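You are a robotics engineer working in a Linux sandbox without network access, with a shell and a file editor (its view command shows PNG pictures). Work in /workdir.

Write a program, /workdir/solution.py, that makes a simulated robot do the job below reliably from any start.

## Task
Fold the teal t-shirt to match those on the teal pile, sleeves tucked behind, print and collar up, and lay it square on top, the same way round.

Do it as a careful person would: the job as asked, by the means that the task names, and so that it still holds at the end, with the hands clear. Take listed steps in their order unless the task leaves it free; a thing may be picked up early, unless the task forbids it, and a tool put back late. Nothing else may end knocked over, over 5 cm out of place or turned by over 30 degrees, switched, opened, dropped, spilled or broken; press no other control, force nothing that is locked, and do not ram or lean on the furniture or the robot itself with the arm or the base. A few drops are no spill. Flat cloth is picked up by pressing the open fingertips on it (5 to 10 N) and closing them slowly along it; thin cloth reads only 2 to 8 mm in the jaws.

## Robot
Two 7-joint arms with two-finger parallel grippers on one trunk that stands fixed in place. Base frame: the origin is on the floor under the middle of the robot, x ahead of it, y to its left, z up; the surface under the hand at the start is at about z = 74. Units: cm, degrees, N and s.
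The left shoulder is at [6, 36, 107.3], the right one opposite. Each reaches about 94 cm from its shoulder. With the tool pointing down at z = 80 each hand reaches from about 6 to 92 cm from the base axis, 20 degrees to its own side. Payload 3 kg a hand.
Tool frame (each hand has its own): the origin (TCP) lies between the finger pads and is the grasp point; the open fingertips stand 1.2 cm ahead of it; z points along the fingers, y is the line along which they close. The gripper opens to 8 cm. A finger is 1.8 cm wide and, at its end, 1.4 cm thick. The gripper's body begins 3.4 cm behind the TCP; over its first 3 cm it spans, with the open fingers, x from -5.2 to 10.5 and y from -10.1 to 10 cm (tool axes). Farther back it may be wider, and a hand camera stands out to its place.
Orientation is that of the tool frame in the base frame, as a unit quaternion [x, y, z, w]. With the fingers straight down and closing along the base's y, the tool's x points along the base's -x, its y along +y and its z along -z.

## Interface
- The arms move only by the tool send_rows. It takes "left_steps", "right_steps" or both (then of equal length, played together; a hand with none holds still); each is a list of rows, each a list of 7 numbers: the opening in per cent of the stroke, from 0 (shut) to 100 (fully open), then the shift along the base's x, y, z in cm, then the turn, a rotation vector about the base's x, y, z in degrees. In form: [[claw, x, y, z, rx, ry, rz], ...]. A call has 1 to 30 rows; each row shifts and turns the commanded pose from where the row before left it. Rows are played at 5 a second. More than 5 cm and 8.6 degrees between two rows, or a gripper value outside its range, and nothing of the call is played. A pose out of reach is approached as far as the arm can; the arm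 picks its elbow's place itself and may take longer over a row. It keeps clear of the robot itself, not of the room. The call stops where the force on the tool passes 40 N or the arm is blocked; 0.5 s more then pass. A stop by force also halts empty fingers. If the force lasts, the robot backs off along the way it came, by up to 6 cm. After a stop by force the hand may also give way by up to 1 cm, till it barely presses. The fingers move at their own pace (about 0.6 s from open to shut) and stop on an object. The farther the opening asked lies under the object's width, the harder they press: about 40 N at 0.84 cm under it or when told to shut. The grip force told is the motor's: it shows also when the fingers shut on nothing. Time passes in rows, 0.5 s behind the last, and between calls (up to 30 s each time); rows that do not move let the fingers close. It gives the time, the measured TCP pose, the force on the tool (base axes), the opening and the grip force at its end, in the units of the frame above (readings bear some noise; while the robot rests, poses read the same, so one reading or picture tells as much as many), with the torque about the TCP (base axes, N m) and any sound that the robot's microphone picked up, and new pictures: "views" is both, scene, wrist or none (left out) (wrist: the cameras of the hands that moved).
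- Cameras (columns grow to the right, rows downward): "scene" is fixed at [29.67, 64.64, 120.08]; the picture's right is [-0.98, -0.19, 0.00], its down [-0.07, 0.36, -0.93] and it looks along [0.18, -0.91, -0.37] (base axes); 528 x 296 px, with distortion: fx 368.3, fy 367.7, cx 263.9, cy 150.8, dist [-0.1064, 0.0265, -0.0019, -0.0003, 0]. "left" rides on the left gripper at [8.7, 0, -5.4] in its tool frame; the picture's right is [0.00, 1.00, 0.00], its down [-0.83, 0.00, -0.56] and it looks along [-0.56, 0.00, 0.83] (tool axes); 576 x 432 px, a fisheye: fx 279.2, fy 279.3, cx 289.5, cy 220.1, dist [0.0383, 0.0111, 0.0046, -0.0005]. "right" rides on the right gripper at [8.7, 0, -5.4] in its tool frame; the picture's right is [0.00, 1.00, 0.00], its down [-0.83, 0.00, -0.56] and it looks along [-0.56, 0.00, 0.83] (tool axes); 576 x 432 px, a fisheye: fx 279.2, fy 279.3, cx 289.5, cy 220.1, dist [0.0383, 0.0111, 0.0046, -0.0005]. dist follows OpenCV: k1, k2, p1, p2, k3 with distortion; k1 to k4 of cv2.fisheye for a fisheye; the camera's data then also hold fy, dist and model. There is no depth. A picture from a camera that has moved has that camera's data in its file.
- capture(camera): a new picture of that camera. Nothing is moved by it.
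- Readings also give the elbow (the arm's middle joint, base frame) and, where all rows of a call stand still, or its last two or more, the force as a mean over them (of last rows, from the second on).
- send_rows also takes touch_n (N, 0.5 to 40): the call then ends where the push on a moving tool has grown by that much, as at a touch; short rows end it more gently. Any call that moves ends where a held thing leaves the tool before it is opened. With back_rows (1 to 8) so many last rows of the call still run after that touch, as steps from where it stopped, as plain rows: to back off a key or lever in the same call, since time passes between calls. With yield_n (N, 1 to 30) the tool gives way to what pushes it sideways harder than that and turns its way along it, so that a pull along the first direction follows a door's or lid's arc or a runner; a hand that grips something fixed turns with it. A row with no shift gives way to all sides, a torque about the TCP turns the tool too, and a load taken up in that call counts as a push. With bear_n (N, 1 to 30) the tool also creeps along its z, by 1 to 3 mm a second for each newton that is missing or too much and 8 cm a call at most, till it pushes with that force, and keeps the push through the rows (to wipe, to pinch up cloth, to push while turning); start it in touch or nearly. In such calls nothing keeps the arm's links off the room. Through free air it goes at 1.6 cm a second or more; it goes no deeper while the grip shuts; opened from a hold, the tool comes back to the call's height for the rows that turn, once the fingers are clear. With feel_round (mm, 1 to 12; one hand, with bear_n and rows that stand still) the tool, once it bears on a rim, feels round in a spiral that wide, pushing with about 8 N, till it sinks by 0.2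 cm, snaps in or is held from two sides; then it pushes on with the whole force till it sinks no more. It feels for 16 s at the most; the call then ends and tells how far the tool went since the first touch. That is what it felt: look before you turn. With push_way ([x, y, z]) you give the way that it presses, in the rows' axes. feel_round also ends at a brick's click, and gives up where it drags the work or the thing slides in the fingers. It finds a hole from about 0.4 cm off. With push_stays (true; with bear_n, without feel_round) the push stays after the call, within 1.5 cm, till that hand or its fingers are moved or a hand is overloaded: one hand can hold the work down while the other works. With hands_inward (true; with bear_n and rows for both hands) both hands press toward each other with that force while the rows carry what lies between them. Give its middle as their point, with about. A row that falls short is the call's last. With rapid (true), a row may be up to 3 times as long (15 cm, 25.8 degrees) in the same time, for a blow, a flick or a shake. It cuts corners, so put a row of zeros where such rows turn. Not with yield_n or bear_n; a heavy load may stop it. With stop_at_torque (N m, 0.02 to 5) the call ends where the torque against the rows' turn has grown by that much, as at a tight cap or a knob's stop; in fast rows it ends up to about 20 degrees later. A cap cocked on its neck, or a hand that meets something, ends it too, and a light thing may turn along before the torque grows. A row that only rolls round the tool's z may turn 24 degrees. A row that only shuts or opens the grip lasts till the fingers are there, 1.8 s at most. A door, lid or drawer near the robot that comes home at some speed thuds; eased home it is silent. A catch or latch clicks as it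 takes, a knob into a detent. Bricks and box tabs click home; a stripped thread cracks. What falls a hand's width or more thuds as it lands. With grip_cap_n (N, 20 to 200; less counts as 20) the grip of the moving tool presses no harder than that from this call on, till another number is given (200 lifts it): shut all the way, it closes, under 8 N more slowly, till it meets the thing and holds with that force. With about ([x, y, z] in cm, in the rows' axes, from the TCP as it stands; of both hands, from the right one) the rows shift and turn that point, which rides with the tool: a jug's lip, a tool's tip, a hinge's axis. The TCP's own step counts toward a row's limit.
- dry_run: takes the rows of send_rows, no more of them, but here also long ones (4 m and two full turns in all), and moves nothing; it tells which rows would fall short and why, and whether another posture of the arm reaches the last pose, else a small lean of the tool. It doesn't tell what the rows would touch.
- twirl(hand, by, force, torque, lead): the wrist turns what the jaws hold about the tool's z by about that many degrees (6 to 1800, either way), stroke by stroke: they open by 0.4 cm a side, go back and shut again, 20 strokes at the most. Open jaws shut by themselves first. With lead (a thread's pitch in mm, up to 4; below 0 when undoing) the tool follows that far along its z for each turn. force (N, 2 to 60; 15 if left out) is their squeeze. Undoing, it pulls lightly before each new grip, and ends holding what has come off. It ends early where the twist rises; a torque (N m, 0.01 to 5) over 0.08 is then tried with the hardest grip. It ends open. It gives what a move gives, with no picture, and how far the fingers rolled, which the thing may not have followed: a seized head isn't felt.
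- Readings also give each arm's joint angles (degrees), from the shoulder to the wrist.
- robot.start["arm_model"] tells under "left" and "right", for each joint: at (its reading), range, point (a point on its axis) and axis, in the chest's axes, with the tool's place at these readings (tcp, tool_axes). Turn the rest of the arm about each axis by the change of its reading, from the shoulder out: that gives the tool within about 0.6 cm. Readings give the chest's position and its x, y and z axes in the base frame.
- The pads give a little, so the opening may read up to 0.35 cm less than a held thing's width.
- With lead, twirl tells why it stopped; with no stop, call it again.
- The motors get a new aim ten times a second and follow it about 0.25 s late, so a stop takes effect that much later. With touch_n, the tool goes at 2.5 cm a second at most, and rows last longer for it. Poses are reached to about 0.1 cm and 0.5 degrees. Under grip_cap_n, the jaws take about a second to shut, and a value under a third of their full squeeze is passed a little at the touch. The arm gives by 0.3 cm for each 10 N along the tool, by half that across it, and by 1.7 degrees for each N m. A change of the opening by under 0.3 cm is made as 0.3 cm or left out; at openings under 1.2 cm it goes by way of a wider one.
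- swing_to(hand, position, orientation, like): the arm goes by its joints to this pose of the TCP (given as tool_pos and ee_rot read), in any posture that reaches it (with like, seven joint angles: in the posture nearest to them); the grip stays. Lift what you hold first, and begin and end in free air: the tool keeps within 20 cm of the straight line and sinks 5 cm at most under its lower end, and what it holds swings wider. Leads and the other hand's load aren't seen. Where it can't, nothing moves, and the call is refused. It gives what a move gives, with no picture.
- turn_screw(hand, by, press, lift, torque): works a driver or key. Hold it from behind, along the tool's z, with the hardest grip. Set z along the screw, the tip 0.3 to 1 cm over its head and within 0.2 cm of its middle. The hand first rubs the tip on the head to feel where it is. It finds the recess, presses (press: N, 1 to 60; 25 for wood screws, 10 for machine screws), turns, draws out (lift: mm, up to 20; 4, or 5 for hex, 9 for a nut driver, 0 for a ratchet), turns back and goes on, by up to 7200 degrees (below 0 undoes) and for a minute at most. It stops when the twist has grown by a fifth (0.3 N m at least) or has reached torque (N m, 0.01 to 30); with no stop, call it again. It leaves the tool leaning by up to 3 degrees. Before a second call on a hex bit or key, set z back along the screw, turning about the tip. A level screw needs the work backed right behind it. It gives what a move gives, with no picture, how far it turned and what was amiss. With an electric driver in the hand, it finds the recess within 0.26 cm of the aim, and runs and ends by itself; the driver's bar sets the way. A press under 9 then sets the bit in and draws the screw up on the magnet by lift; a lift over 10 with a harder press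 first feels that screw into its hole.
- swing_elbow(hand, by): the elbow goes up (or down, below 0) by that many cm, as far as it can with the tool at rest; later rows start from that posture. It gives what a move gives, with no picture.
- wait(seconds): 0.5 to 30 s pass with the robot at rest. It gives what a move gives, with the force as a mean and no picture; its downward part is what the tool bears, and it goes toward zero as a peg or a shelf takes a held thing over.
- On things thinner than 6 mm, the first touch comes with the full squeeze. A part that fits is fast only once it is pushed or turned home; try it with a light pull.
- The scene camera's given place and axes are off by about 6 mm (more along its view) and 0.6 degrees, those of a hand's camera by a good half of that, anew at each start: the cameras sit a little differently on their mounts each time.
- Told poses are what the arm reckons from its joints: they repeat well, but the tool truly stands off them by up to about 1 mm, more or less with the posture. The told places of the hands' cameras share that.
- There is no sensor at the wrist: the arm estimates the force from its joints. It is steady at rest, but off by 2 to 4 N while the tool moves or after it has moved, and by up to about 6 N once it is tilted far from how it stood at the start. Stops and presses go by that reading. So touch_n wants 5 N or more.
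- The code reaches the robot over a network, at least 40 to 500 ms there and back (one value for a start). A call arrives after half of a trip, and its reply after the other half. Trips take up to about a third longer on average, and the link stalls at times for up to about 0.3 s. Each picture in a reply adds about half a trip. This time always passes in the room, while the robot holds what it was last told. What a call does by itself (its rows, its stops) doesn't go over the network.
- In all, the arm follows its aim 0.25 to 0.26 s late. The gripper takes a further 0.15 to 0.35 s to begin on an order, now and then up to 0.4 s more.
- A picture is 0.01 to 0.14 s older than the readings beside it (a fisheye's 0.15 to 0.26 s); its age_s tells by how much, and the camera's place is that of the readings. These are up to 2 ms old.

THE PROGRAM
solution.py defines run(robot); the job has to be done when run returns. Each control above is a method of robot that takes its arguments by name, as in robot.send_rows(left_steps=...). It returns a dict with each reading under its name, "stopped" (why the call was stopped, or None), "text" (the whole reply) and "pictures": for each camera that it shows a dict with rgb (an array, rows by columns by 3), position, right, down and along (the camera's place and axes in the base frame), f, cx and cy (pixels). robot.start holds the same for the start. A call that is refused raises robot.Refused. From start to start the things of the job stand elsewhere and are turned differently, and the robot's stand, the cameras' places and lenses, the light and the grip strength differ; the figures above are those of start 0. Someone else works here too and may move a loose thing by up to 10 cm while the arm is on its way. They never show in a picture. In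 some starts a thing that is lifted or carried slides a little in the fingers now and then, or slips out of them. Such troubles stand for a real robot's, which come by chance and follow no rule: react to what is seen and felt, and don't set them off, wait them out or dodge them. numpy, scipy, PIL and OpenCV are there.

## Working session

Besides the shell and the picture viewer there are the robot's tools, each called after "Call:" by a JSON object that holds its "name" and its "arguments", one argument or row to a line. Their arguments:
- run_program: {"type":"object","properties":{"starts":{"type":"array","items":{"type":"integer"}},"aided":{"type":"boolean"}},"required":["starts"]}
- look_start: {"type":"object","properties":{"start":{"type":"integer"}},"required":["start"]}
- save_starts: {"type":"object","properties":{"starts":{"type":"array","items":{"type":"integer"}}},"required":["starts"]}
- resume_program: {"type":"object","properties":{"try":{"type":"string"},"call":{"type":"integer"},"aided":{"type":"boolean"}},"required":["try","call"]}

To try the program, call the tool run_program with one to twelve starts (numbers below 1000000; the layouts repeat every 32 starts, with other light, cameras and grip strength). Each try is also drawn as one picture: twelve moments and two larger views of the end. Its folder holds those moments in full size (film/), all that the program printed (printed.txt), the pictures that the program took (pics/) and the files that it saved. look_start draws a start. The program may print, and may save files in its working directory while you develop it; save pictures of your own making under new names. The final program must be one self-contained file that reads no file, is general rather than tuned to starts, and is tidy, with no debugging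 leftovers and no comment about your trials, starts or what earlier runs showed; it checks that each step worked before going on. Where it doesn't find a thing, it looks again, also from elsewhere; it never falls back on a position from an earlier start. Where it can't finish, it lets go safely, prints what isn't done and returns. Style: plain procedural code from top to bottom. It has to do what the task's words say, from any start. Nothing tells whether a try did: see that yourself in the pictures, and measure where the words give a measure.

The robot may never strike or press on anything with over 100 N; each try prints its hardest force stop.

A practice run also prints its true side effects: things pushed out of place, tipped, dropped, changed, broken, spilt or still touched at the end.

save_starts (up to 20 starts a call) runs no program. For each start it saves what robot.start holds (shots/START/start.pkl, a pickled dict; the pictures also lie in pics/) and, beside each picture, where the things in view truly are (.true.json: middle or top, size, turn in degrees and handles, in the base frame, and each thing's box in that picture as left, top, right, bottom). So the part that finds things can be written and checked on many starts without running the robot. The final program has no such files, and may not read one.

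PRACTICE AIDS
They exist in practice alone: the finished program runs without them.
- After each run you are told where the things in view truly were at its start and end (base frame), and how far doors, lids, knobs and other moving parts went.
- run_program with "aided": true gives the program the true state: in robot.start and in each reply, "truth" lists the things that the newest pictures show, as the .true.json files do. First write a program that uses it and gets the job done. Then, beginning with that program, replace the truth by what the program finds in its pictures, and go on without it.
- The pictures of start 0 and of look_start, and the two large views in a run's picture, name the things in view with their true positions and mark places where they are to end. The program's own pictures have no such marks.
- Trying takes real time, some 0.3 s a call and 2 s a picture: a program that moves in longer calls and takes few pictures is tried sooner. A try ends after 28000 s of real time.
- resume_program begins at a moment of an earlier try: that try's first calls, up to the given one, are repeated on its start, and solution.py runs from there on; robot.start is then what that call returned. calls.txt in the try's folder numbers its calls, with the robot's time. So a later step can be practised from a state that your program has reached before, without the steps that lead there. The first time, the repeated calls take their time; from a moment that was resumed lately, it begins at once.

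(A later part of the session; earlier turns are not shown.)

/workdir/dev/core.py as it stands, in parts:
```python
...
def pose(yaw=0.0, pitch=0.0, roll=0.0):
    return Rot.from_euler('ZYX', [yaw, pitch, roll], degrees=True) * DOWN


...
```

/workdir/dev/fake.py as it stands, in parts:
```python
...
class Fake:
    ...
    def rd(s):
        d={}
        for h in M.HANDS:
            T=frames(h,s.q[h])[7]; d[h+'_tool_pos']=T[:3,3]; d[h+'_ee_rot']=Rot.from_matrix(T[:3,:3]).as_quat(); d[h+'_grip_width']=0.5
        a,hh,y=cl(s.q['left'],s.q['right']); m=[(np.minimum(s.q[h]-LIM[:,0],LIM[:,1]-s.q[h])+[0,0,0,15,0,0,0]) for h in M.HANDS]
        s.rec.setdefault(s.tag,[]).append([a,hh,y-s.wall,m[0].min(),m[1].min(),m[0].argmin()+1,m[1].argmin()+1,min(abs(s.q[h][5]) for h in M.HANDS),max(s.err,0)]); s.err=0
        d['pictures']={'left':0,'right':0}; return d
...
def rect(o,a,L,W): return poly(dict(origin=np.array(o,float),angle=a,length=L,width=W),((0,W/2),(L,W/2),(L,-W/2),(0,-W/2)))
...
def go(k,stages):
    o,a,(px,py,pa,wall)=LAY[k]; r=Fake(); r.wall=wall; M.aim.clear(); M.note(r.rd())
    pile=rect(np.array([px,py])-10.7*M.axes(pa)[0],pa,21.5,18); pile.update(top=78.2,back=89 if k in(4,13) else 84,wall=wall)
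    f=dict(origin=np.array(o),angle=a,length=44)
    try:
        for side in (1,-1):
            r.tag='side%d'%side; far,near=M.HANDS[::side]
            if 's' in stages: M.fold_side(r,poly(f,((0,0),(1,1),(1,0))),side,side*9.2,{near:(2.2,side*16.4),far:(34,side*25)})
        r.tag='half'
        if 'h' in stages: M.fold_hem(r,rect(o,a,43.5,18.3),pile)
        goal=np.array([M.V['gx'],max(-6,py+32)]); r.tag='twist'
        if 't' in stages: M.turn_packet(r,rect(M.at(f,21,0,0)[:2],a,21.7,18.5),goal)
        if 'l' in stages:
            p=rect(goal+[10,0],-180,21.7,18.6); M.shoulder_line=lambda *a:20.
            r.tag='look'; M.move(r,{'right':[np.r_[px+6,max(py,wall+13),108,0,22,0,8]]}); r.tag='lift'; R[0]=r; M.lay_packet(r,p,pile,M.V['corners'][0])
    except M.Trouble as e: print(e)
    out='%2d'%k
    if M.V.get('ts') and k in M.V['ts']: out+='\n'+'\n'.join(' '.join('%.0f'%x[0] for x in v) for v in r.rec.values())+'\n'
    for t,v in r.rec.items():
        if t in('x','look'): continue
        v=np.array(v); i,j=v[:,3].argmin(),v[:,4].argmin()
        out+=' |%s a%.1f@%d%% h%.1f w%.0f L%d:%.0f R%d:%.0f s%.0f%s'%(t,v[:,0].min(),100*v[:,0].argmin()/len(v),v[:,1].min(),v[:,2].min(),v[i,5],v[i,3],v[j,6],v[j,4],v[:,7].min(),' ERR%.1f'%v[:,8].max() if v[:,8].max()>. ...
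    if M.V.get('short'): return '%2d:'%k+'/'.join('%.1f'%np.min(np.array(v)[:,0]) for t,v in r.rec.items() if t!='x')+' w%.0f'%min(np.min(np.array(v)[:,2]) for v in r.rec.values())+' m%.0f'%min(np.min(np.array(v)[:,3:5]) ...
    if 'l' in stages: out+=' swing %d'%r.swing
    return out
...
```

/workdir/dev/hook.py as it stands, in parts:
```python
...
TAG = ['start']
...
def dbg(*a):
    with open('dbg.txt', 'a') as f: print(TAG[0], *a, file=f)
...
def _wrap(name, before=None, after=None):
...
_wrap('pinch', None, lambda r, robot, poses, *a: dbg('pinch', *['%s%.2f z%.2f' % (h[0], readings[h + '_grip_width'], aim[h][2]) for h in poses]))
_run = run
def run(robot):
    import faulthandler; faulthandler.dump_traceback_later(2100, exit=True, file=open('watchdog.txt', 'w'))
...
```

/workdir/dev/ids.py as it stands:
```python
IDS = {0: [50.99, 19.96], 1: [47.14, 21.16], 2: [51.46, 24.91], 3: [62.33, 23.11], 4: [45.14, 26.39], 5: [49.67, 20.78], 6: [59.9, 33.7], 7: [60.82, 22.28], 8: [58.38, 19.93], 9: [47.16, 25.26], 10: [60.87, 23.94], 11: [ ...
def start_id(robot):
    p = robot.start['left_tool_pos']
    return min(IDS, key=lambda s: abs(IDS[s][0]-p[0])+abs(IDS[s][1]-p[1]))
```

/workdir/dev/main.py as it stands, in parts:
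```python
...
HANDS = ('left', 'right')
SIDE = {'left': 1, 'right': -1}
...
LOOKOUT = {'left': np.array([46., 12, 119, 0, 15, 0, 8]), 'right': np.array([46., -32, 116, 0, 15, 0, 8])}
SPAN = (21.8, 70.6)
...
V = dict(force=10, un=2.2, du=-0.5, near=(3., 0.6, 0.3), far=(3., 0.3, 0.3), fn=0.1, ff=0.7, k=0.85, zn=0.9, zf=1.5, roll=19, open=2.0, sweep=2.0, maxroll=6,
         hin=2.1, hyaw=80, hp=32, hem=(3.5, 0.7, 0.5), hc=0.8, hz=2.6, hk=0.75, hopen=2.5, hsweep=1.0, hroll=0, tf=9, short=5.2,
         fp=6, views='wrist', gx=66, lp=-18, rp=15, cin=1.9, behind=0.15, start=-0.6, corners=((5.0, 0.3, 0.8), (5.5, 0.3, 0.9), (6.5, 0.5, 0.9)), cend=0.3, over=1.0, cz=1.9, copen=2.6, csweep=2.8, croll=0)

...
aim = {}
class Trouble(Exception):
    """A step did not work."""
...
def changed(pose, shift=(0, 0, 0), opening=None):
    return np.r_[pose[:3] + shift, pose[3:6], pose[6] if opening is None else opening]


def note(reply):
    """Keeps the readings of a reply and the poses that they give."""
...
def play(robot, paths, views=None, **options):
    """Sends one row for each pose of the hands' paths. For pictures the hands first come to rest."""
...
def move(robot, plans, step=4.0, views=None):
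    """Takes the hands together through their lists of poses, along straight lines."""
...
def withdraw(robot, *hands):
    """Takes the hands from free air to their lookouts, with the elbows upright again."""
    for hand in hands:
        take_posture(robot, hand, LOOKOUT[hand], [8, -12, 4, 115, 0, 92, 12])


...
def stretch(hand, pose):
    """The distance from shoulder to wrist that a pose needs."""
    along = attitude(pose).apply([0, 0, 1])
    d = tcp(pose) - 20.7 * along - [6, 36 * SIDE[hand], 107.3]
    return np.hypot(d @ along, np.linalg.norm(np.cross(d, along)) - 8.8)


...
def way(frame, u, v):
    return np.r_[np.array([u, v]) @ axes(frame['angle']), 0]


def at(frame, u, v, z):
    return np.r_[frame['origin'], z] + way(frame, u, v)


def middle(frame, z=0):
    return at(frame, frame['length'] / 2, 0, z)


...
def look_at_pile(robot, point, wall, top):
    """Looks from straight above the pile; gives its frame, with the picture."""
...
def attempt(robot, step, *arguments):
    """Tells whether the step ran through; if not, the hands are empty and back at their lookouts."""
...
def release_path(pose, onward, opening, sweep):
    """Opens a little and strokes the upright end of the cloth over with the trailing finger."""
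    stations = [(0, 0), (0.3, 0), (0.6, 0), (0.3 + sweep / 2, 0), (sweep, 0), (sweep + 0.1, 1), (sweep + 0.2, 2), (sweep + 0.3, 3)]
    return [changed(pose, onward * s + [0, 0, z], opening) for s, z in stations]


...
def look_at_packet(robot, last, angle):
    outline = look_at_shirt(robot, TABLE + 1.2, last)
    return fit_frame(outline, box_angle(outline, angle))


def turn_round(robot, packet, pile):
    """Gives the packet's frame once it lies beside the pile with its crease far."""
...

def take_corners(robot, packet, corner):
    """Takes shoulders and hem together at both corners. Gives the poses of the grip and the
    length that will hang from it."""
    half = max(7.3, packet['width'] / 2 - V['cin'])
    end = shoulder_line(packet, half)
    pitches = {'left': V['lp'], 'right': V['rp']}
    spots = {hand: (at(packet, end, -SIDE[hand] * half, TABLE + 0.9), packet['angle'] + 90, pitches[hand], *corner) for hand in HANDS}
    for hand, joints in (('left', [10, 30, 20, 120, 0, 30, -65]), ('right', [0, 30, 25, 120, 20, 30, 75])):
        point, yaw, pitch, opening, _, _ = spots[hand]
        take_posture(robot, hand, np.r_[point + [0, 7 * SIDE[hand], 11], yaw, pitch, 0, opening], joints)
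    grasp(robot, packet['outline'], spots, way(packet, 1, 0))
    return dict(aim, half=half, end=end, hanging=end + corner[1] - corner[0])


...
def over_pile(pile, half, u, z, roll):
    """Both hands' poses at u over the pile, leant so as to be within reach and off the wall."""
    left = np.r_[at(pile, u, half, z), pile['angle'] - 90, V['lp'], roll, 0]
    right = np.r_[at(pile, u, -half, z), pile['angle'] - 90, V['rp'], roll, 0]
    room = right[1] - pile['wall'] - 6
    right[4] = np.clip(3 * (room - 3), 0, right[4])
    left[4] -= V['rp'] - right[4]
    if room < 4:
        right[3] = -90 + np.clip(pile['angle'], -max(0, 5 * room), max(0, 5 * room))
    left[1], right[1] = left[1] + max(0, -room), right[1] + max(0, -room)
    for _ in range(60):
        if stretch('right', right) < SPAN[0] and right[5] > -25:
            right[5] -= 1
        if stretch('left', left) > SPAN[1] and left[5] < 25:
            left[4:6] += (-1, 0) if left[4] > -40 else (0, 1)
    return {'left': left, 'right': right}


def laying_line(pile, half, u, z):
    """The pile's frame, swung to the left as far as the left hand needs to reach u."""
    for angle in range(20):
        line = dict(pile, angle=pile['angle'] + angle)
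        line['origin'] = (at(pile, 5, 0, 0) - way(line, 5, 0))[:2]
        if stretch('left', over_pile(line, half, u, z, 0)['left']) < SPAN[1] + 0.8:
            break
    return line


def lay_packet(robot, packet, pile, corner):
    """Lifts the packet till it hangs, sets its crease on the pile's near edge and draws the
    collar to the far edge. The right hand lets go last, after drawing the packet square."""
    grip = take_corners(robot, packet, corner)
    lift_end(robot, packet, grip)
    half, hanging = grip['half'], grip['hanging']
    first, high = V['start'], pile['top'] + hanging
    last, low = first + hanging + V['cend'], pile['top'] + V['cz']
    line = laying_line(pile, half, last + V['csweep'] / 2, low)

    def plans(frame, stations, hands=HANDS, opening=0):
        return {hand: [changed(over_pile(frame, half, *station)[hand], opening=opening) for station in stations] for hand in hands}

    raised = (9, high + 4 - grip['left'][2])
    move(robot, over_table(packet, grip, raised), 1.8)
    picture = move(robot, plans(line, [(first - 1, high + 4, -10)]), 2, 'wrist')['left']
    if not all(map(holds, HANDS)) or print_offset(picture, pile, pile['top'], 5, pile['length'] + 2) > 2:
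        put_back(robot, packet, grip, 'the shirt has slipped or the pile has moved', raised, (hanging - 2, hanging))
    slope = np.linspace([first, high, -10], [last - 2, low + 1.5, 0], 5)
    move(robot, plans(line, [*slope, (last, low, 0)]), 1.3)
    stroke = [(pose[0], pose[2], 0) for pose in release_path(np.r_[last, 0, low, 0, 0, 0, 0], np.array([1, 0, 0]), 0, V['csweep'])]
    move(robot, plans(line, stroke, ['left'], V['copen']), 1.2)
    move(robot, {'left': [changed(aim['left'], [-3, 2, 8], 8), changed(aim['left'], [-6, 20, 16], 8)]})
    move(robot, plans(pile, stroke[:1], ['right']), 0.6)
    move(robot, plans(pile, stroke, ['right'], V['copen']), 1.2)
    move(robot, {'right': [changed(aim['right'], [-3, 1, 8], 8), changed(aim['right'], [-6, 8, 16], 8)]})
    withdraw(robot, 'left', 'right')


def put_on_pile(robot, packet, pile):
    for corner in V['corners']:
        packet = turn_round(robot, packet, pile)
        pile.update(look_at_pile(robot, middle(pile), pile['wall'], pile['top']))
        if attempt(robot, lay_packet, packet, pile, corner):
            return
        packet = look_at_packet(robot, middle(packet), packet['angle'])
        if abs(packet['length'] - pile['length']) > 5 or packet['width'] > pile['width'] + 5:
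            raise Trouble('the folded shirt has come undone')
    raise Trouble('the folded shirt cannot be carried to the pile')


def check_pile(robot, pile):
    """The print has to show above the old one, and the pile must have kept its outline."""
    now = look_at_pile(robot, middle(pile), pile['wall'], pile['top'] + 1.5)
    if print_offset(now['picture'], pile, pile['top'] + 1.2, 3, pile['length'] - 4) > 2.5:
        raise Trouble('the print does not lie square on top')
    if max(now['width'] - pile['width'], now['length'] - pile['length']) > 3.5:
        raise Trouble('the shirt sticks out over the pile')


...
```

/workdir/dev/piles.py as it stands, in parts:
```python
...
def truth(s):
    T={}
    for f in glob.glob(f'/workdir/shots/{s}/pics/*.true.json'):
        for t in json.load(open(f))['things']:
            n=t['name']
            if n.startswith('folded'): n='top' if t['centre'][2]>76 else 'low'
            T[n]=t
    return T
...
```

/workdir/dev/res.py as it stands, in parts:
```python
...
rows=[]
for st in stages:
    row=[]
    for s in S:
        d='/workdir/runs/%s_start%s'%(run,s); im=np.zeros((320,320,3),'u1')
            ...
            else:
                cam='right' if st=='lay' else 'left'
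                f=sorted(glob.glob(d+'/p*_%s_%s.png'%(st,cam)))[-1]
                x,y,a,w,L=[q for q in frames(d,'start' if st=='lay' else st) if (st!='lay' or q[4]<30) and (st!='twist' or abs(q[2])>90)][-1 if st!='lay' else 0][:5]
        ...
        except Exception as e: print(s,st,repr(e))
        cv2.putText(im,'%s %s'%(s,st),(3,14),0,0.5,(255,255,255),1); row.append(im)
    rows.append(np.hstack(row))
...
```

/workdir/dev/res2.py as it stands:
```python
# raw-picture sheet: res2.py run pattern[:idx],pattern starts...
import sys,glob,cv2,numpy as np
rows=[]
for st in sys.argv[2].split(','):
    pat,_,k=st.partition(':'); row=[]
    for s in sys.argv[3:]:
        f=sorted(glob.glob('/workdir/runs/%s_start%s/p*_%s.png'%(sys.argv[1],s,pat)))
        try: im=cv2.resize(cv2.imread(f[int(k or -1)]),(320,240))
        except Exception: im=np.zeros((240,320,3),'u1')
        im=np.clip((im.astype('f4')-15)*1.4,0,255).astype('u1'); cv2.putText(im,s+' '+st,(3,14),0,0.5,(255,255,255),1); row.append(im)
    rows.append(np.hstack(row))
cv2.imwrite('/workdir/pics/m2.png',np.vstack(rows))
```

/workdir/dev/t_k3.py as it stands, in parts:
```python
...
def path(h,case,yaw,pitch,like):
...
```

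View /workdir/pics/m.png

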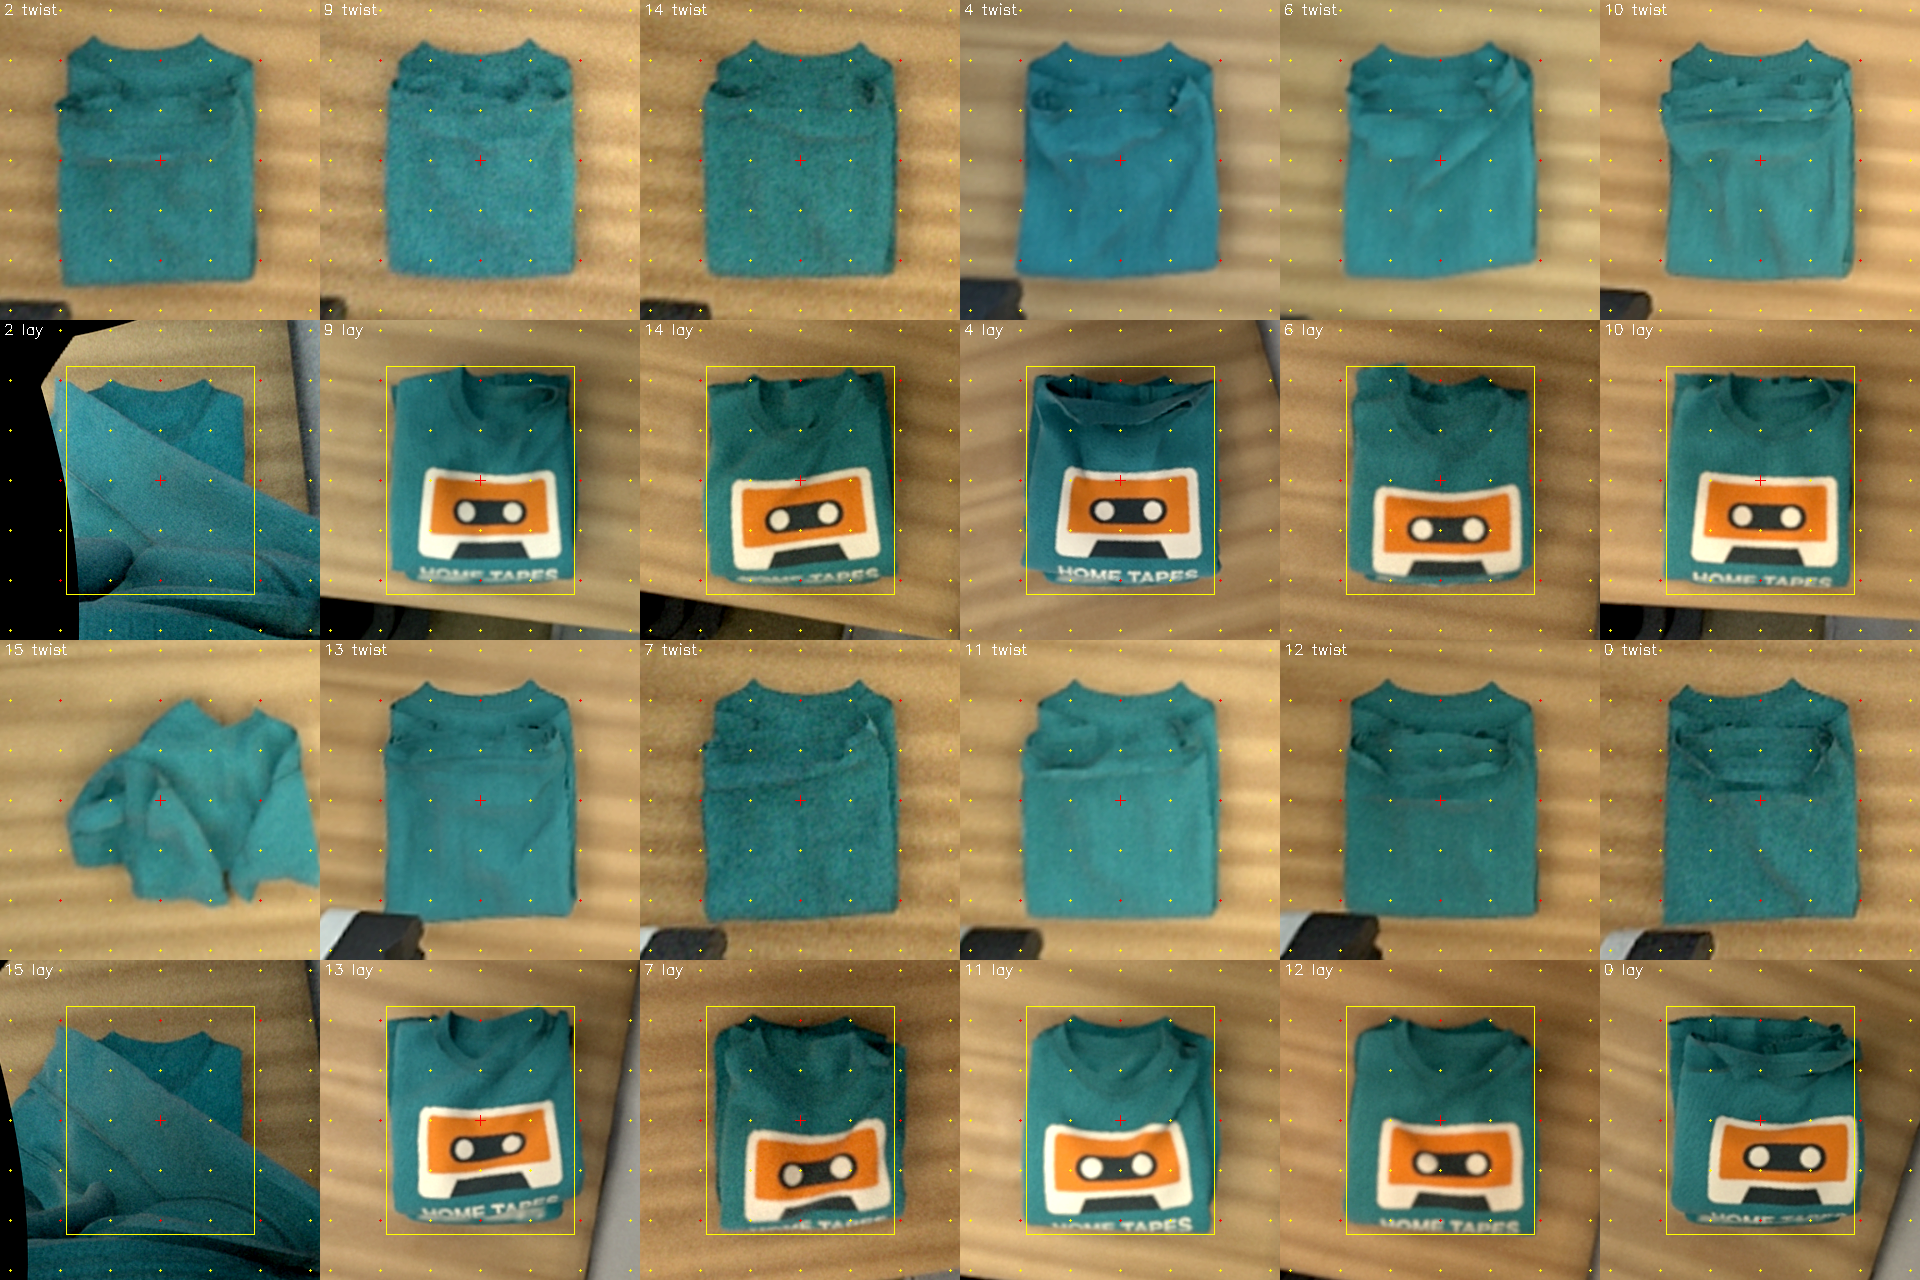

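```bash
cd /workdir/dev; cat > t_h.py <<'E'
import sys,json,re,glob,numpy as np
for d in sorted(glob.glob('../runs/%s_start*'%sys.argv[1])):
    L=open(d+'/dbg.txt').read().split('\n'); num=lambda l:[float(q) for q in re.findall(r'-?\d+\.?\d*',l.split(' ',2)[2])]
    x,y,a,w,l=num([k for k in L if k.startswith('side2 frame')][-1]); u=np.array([np.cos(np.radians(a)),np.sin(np.radians(a))])
    off=[num(k) for k in L if k.startswith('half offset')][:2]
    T=[json.loads(k) for k in open(d+'/truth.txt')]
    def tr(tag,k=-1):
        t=[q for q in T if q[1]==tag][k][2]; c=np.array(t['own_corners'])[:2,:2]; return ((c-[x,y])@u).round(1),round((np.array(t['neck'][:2])-[x,y])@u,1),t['top_z']
    J=[json.loads(k) for k in open(d+'/log.jsonl')]; H=[j for j in J if j['tag']=='half' and j['call']=='send_rows']
    print(d.split('_')[-1],'len',l,'off',round(np.mean(off,0)@u,1),'strip',*tr('side2')[:2],'half',*tr('half'),'L',num([k for k in L if k.startswith('half frame')][-1])[4],num([k for k in L if k.startswith('twist frame')][0])[4],'hand',[round(float((np.array(j['left_tool_pos'][:2])-[x,y])@u),1) for j in H[2:-2]],'stop' if any(j.get('stopped') for j in H) else '','endz',T[-1][2]['top_z'])
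E
python t_h.py 017; python t_h.py 014; python res2.py 017 lift_left:1,lift_right:1,lay_left:0 2 15 9 4 7 10
```

```text
start0 len 44.0 off -0.4 strip [0.5 0.2] 42.7 half [39.1 39.7] 42.1 77.7 L 22.7 23.5 hand [2.2, 2.0, 36.0, 37.2]  endz 82.6
start10 len 44.5 off 0.1 strip [0.5 0.7] 43.0 half [40.  39.4] 41.8 78.4 L 22.4 23.3 hand [2.4, 1.0, 35.3, 36.7]  endz 81.8
start11 len 43.7 off 0.2 strip [0.3 0.9] 43.0 half [40.6 39.8] 42.6 77.7 L 22.4 23.1 hand [2.9, 36.3, 37.6]  endz 82.7
start12 len 43.6 off 0.8 strip [1.2 1. ] 43.9 half [40.4 40.6] 43.4 77.9 L 22.9 23.2 hand [3.3, 36.8, 38.1]  endz 82.9
start13 len 43.3 off -0.0 strip [0.6 0.8] 42.9 half [39.9 39.2] 42.6 77.8 L 22.4 23.4 hand [2.4, 35.5, 36.8]  endz 82.4
start14 len 43.9 off 0.3 strip [0.4 0.9] 43.0 half [40.8 40.3] 42.3 77.4 L 22.6 23.0 hand [2.8, 36.7, 38.0]  endz 82.4
start15 len 43.6 off -0.0 strip [0.1 0.6] 42.7 half [39.2 38.4] 42.5 77.7 L 23.1 24.5 hand [2.5, 1.7, 35.3, 36.6]  endz 80.4
start2 len 43.8 off 0.1 strip [0.3 0.3] 42.9 half [37.4 36.7] 41.0 77.9 L 23.2 24.4 hand [2.4, 0.1, 33.7, 35.0]  endz 79.6
start4 len 43.2 off -0.6 strip [-0.5  0.3] 42.2 half [39.9 38.9] 41.6 77.9 L 21.9 22.9 hand [1.8, 1.4, 34.4, 35.7]  endz 83.6
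start6 len 44.8 off 0.5 strip [0.9 1.2] 43.5 half [43.4 40.3] 42.4 78.1 L 21.5 22.9 hand [3.1, 37.7, 39.0]  endz 82.4
start7 len 43.6 off -0.1 strip [0.1 1. ] 43.0 half [38.8 37.5] 40.7 78.0 L 22.7 23.4 hand [2.4, -0.0, 33.1, 34.4]  endz 83.1
start9 len 43.7 off -0.2 strip [0.4 0. ] 42.6 half [40.3 40.3] 42.3 78.0 L 21.8 23.2 hand [2.4, 36.0, 37.3]  endz 82.8
start0 len 43.8 off -0.3 strip [0.2 0.3] 42.6 half [41.9 41.5] 42.2 77.1 L 21.6 22.6 hand [2.2, 38.2, 39.5]  endz 81.9
start1 len 43.1 off -0.4 strip [0.2 0.5] 42.5 half [37.3 35.9] 38.9 77.7 L 22.4 23.1 hand [2.2, -1.8, 32.1, 33.4]  endz 82.2
start12 len 43.7 off 0.8 strip [1.2 1.3] 43.9 half [42.6 42.9] 43.2 77.3 L 21.5 21.8 hand [3.3, 39.2, 40.5]  endz 84.5
start13 len 43.2 off -0.0 strip [0.2 0.8] 42.8 half [42.3 41. ] 42.5 77.8 L 21.3 22.4 hand [2.4, 37.4, 38.6]  endz 82.2
start3 len 43.7 off 0.2 strip [0.8 1.2] 43.0 half [40.2 39.7] 42.5 78.0 L 22.2 23.0 hand [2.8, 1.7, 37.0, 38.3]  endz 82.3
start4 len 43.3 off -0.5 strip [-0.3 -0.2] 42.3 half [41.6 40.7] 41.5 78.3 L 21.0 22.0 hand [1.8, 1.8, 36.3, 37.4]  endz 83.8
start5 len 43.1 off -0.4 strip [-0.3  0.4] 42.5 half [39.4 39.2] 40.4 77.3 L 21.7 22.3 hand [2.1, -0.0, 35.4, 36.7]  endz 82.0
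start8 len 43.1 off -0.7 strip [0.2 0.5] 42.4 half [39.1 39.5] 39.8 77.6 L 20.9 22.1 hand [0.1, 0.2, -1.3, 36.3, 37.6] stop endz 82.4
```

View /workdir/pics/m2.png

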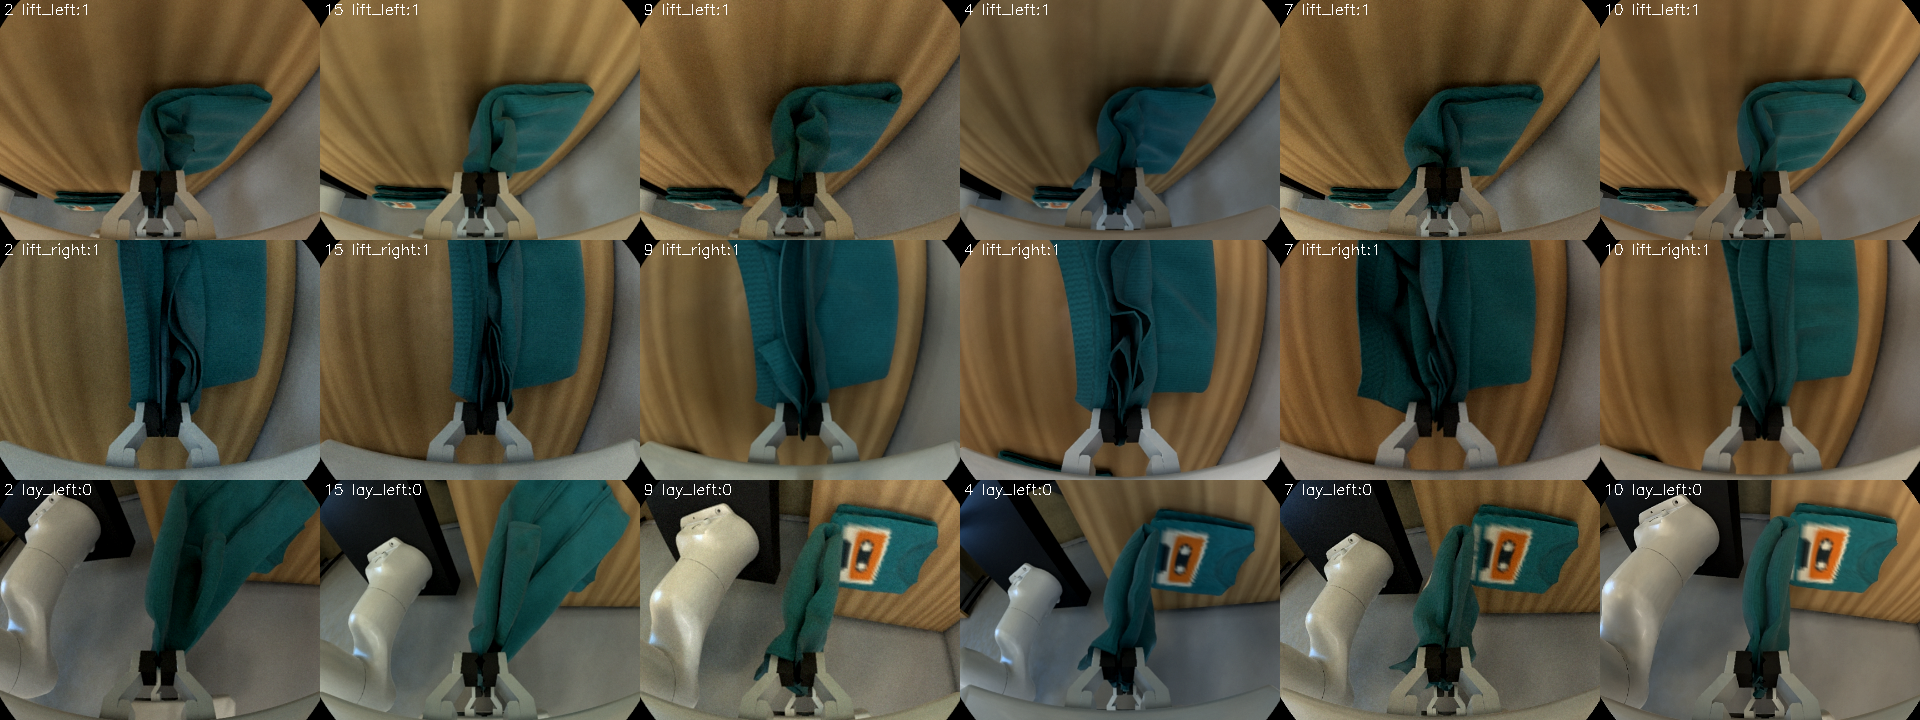

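```bash
cd /workdir/dev; python - <<'E'
import cv2,numpy as np
A=cv2.imread('../runs/017_start10/film.png'); print(A.shape)
rows=[]
for grp in ((10,11,7),(6,9,13)):
    rows.append(np.hstack([cv2.resize(cv2.imread('../runs/017_start%d/film.png'%s)[590:,:],None,fx=.5,fy=.5,interpolation=cv2.INTER_AREA) for s in grp]))
cv2.imwrite('../pics/m3.png',A[560:])
E
python res2.py 017 lay_right 10 11 7 6 9 13; ls ../runs/017_start10/film ../runs/017_start10/pics | head -40
```

```text
(1000, 1280, 3)
../runs/017_start10/film:
00_0s.png
01_15s.png
02_27s.png
03_38s.png
04_50s.png
05_62s.png
06_83s.png
07_97s.png
08_112s.png
09_128s.png
10_149s.png
11_163s.png

../runs/017_start10/pics:
000_left.json
000_left.png
000_right.json
000_right.png
000_scene.json
000_scene.png
001_left.json
001_left.png
001_right.json
001_right.png
002_right.json
002_right.png
003_right.json
003_right.png
006_left.json
006_left.png
007_left.json
007_left.png
007_right.json
007_right.png
016_left.json
016_left.png
017_left.json
017_left.png
017_right.json
```

View /workdir/pics/m3.png

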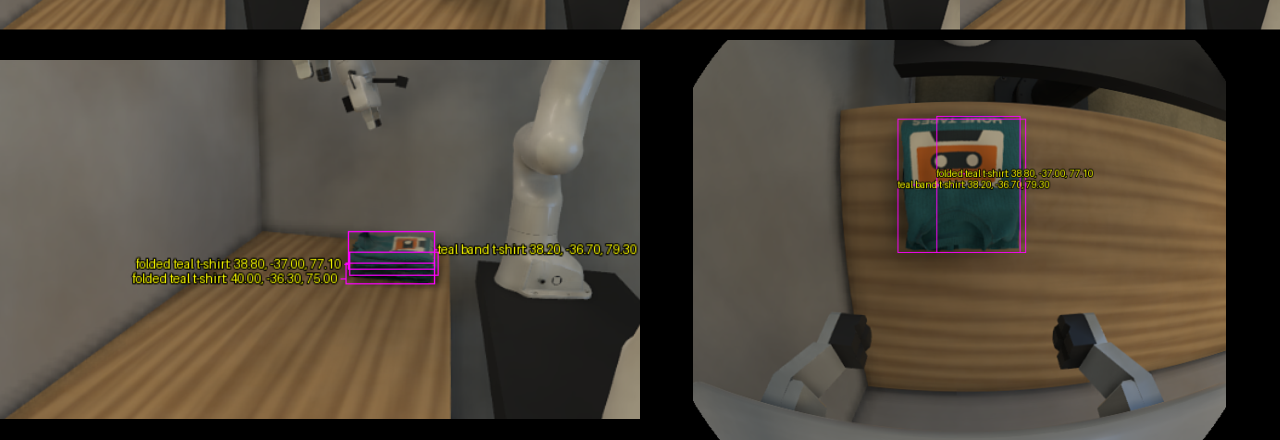

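```bash
cd /workdir/dev; cp main.py main_v3.py; python - <<'E'
s=open('main.py').read()
def rep(a,b,n=1):
    global s
    assert s.count(a)>=1,a
    s=s.replace(a,b)
rep('''def take_corners(robot, packet, corner):
    """Takes shoulders and hem together at both corners. Gives the poses of the grip and the
    length that will hang from it."""
    half = max(7.3, packet['width'] / 2 - V['cin'])
''','''def take_corners(robot, packet, depth):
    """Takes shoulders and hem together at both corners, that far in from the shoulders' edge.
    Gives the poses of the grip and its measures."""
    half = max(6.9, packet['width'] / 2 - V['cin'])
''')
rep("pitches[hand], *corner)","pitches[hand], depth + V['gap'], V['gap'], V['cstep'])")
rep("return dict(aim, half=half, end=end, hanging=end + corner[1] - corner[0])","return dict(aim, half=half, end=end)")
rep("""        if stretch('left', left) > SPAN[1] and left[5] < 25:
            left[4:6] += (-1, 0) if left[4] > -40 else (0, 1)
    return""","""        if stretch('left', left) > SPAN[1] and left[5] < 25:
            left[4:6] += (-1, 0) if left[4] > -40 else (0, 1)
    left[1] += 1.3 * max(0, stretch('left', left) - SPAN[1] - 0.8)
    return""")
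rep("< SPAN[1] + 0.8:\n            break","< SPAN[1] + 0.3:\n            break")
rep("def lay_packet(robot, packet, pile, corner):","def lay_packet(robot, packet, pile, depth):")
rep("collar to the far edge. The right hand lets go last, after drawing the packet square.","collar to the far edge. If it had to be laid askew, the right hand draws it square.")
rep("take_corners(robot, packet, corner)","take_corners(robot, packet, depth)")
rep("half, hanging = grip['half'], grip['hanging']","half, hanging = grip['half'], grip['end'] - depth")
rep("last + V['csweep'] / 2, low)","last + 1, low)")
a=s.index("    stroke = [(pose[0]"); b=s.index("def check_pile")
s=s[:a]+'''    stroke = [(pose[0], pose[2], 0) for pose in release_path(np.r_[last, 0, low, 0, 0, 0, 0], np.array([1, 0, 0]), 0, depth + V['more'])]
    for hands, frame in [(HANDS, pile)] if line['angle'] == pile['angle'] else [(['left'], line), (['right'], pile)]:
        move(robot, plans(frame, stroke[:1], hands), 0.6)
        move(robot, plans(frame, stroke, hands, V['copen']), 1.2)
        move(robot, {hand: [changed(aim[hand], [-3, 2, 8], 8), changed(aim[hand], [-6, 14 + 6 * SIDE[hand], 16], 8)] for hand in hands})
    withdraw(robot, 'left', 'right')


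def put_on_pile(robot, packet, strip, pile):
    for overlap in (V['overlap'], V['overlap'] + 1, V['overlap'] + 2):
        packet = turn_round(robot, packet, pile)
        pile.update(look_at_pile(robot, middle(pile), pile['wall'], pile['top']))
        hem_short = max(1.8, 2 * packet['length'] - strip['length'])
        if attempt(robot, lay_packet, packet, pile, min(7.5, hem_short + overlap)):
            return
        packet = look_at_packet(robot, middle(packet), packet['angle'])
        if abs(packet['length'] - pile['length']) > 5 or packet['width'] > pile['width'] + 5:
            raise Trouble('the folded shirt has come undone')
    raise Trouble('the folded shirt cannot be carried to the pile')


def smooth(robot, pile):
    """Feels for the shirt's top with the open fingertips and strokes it lightly towards the collar."""
    start = np.r_[at(pile, V['su'], 0, pile['top'] + 3), pile['angle'], 0, 0, 8]
    move(robot, {'right': [changed(start, [0, 0, 8]), start]})
    play(robot, {'right': [start] * 9}, bear_n=5)
    dbg('felt', round(aim['right'][2], 2))
    start = changed(aim['right'], [0, 0, V['sz']])
    end = changed(start, way(pile, pile['length'] + 2 - V['su'], 0) + [0, 0, -V['sdown']])
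    move(robot, {'right': [start, start, end, changed(end, [0, 0, 3])]}, 1.0)
    move(robot, {'right': [changed(end, [0, 0, 12])]})


'''+s[b:]
rep("""        put_on_pile(robot, packet, pile)
""","""        put_on_pile(robot, packet, strip, pile)
        smooth(robot, pile)
""")
rep("corners=((5.0, 0.3, 0.8), (5.5, 0.3, 0.9), (6.5, 0.5, 0.9))","gap=0.3, cstep=0.8, overlap=2.0, more=-0.3, su=9, sz=0.6, sdown=0.3")
rep("short=5.2","short=4.3"); rep("cin=1.9","cin=2.3")
open('main.py','w').write(s)
h=open('hook.py').read()
h=h.replace("_run = run\n","""def _views(tag):
    def look(robot, pile):
        TAG[0] = tag
        look_at_pile(robot, middle(pile), pile['wall'], pile['top'] + 1.5)
        p = np.r_[at(pile, 11, 17, 84), -90 + pile['angle'], -15, 0, 8]
        move(robot, {'right': [changed(LOOKOUT['right'], [0, -8, 0])]})
        move(robot, {'left': [changed(p, [0, 12, 14]), p]}, views='wrist')
        move(robot, {'left': [changed(p, [0, 12, 14]), LOOKOUT['left']]})
        TAG[0] = 'smooth'
    return look
_wrap('smooth', _views('laid'))
_wrap('check_pile', _views('done'))
_wrap('take_corners', lambda robot, p, depth: dbg('depth', round(depth, 1)))
_run = run
""")
open('hook.py','w').write(h)
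f=open('fake.py').read()
f=f.replace("M.lay_packet(r,p,pile,M.V['corners'][0])","M.lay_packet(r,p,pile,M.V.get('depth',4.2)); r.tag='smooth'; M.smooth(r,pile); r.tag='view'; p=np.r_[M.at(pile,11,17,84),-90+pa,-15,0,8]; M.move(r,{'right':[M.changed(M.LOOKOUT['right'],[0,-8,0])]}); M.move(r,{'left':[M.changed(p,[0,12,14]),p]})")
open('fake.py','w').write(f)
E
python fake.py l "dict(short=0)" | cut -c1-200
```

```text
dict(short=0)
 0 |lift a4.3@56% h4.1 w6 L6:38 R7:23 s4 |lay a4.5@46% h3.9 w2 L2:25 R7:18 s17 |smooth a25.4@0% h28.1 w6 L4:83 R4:36 s18 |view a9.7@84% h17.4 w12 L2:50 R4:60 s33 swing 0
 1 |lift a4.3@56% h4.1 w9 L6:38 R7:23 s4 |lay a4.8@0% h3.8 w3 L2:36 R7:18 s16 |smooth a23.8@0% h26.4 w8 L4:83 R4:39 s19 |view a13.7@85% h20.4 w9 L2:58 R4:63 s27 swing 0
 4 |lift a4.0@56% h4.1 w5 L6:37 R7:18 s4 |lay a4.2@63% h4.0 w3 L2:21 R7:15 s22 |smooth a22.9@0% h25.4 w5 L4:83 R4:41 s20 |view a18.1@87% h25.6 w4 L2:51 R4:65 s42 swing 0
 5 |lift a3.9@56% h4.1 w10 L6:37 R7:17 s4 |lay a4.5@0% h4.1 w7 L2:46 R7:14 s22 |smooth a23.6@0% h25.2 w10 L4:83 R4:20 s12 |view a19.2@92% h26.8 w9 L6:55 R4:51 s22 swing 0
 8 |lift a4.2@56% h4.1 w10 L6:38 R7:21 s5 |lay a4.7@0% h3.9 w3 L2:22 R7:13 s20 |smooth a24.1@0% h26.0 w7 L4:83 R4:24 s13 |view a15.5@87% h23.1 w7 L2:54 R4:53 s40 swing 0
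10 |lift a4.2@56% h4.1 w10 L6:38 R7:21 s5 |lay a2.9@38% h4.1 w4 L2:46 R7:17 s23 |smooth a24.1@0% h25.7 w10 L4:83 R4:17 s11 |view a16.1@92% h25.6 w9 L6:53 R4:50 s20 swing 0
12 |lift a4.3@56% h4.1 w9 L6:38 R7:23 s4 |lay a4.8@0% h3.8 w3 L2:40 R7:18 s22 |smooth a24.3@0% h26.3 w9 L4:83 R4:26 s14 |view a15.7@85% h23.3 w9 L6:57 R4:55 s24 swing 0
13 |lift a4.3@56% h4.1 w4 L6:38 R7:23 s4 |lay a4.5@46% h3.8 w1 L2:17 R7:18 s3 |smooth a25.4@0% h28.1 w4 L4:83 R4:45 s22 |view a6.6@80% h15.0 w8 L2:39 R4:66 s42 swing 15
 9 |lift a3.8@56% h4.1 w10 L6:37 R7:16 s4 |lay a3.8@37% h4.1 w7 L2:52 R7:13 s21 |smooth a23.4@0% h24.7 w10 L4:83 R4:18 s11 |view a17.3@85% h27.3 w9 L4:48 R4:49 s16 swing 0
 6 |lift a4.0@56% h4.1 w5 L6:38 R7:19 s5 |lay a4.6@0% h3.8 w3 L2:34 R7:15 s22 |smooth a22.9@0% h25.5 w5 L4:83 R4:41 s20 |view a18.0@86% h24.7 w4 L2:60 R4:66 s29 swing 0
 2 |lift a4.3@56% h4.1 w7 L6:38 R7:23 s4 |lay a4.8@0% h3.8 w3 L2:25 R7:18 s19 |smooth a24.8@0% h26.9 w5 L4:83 R4:27 s14 |view a12.6@86% h20.7 w6 L2:54 R4:56 s34 swing 0
 3 |lift a4.3@56% h4.1 w10 L6:38 R7:23 s4 |lay a4.8@0% h4.0 w3 L2:28 R7:18 s23 |smooth a24.3@0% h26.3 w8 L4:83 R4:25 s14 |view a15.3@93% h23.5 w8 L2:57 R4:55 s34 swing 0
```

```bash
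cd /workdir/dev; cat > v.py <<'E'
VARIANTS = {}
for _s, _z in zip((2, 9, 4, 13), (0.2, 0.6, 1.0, 0.6)): VARIANTS[_s] = dict(cz=1.9, sz=_z)
for _s, _z in zip((15, 6, 0, 7), (0.2, 0.6, 1.0, 0.2)): VARIANTS[_s] = dict(cz=1.4, sz=_z)
for _s, _z in zip((11, 12, 1, 3), (0.2, 0.6, 1.0, 1.0)): VARIANTS[_s] = dict(cz=2.5, more=0.5, sz=_z)
E
sed -i "s/cam='right' if st=='lay' else 'left'/tag=st; st='lay' if st in('laid','done','smooth') else st; cam='right' if st=='lay' else 'left'/; s/%(st,cam)/%(tag,cam)/" res.py
sed -i "s/^for st in stages:/for st0 in stages:/; s/^    for s in S:/    for s in S:\n        st=st0/; s/'%s %s'%(s,st)/'%s %s'%(s,st0)/" res.py; python res.py 017 twist,lay 9
cat main.py ids.py v.py hook.py > ../solution.py; cd /tmp/t; cat > t2.py <<'E'
import sys; sys.path[:0]=['/workdir','/workdir/dev']
import solution as S, numpy as np
import fake
r=fake.Fake(); r.wall=-59; S.note(r.rd())
pile=fake.rect([33,-37],0,21.5,18); pile.update(top=78.2,back=84,wall=-59,picture=0)
S.look_at_pile=lambda *a:dict(pile); S.print_offset=lambda *a:0; S.offset_seen=lambda *a:np.zeros(3); S.tealness_over=lambda *a:np.zeros((9,9))
p=fake.rect([76,-5],-180,22.7,18.6)
S.put_on_pile(r,p,dict(length=43.5),pile); S.smooth(r,pile); S.check_pile(r,pile); print('ok')
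E
python t2.py
```

```text
ok
```

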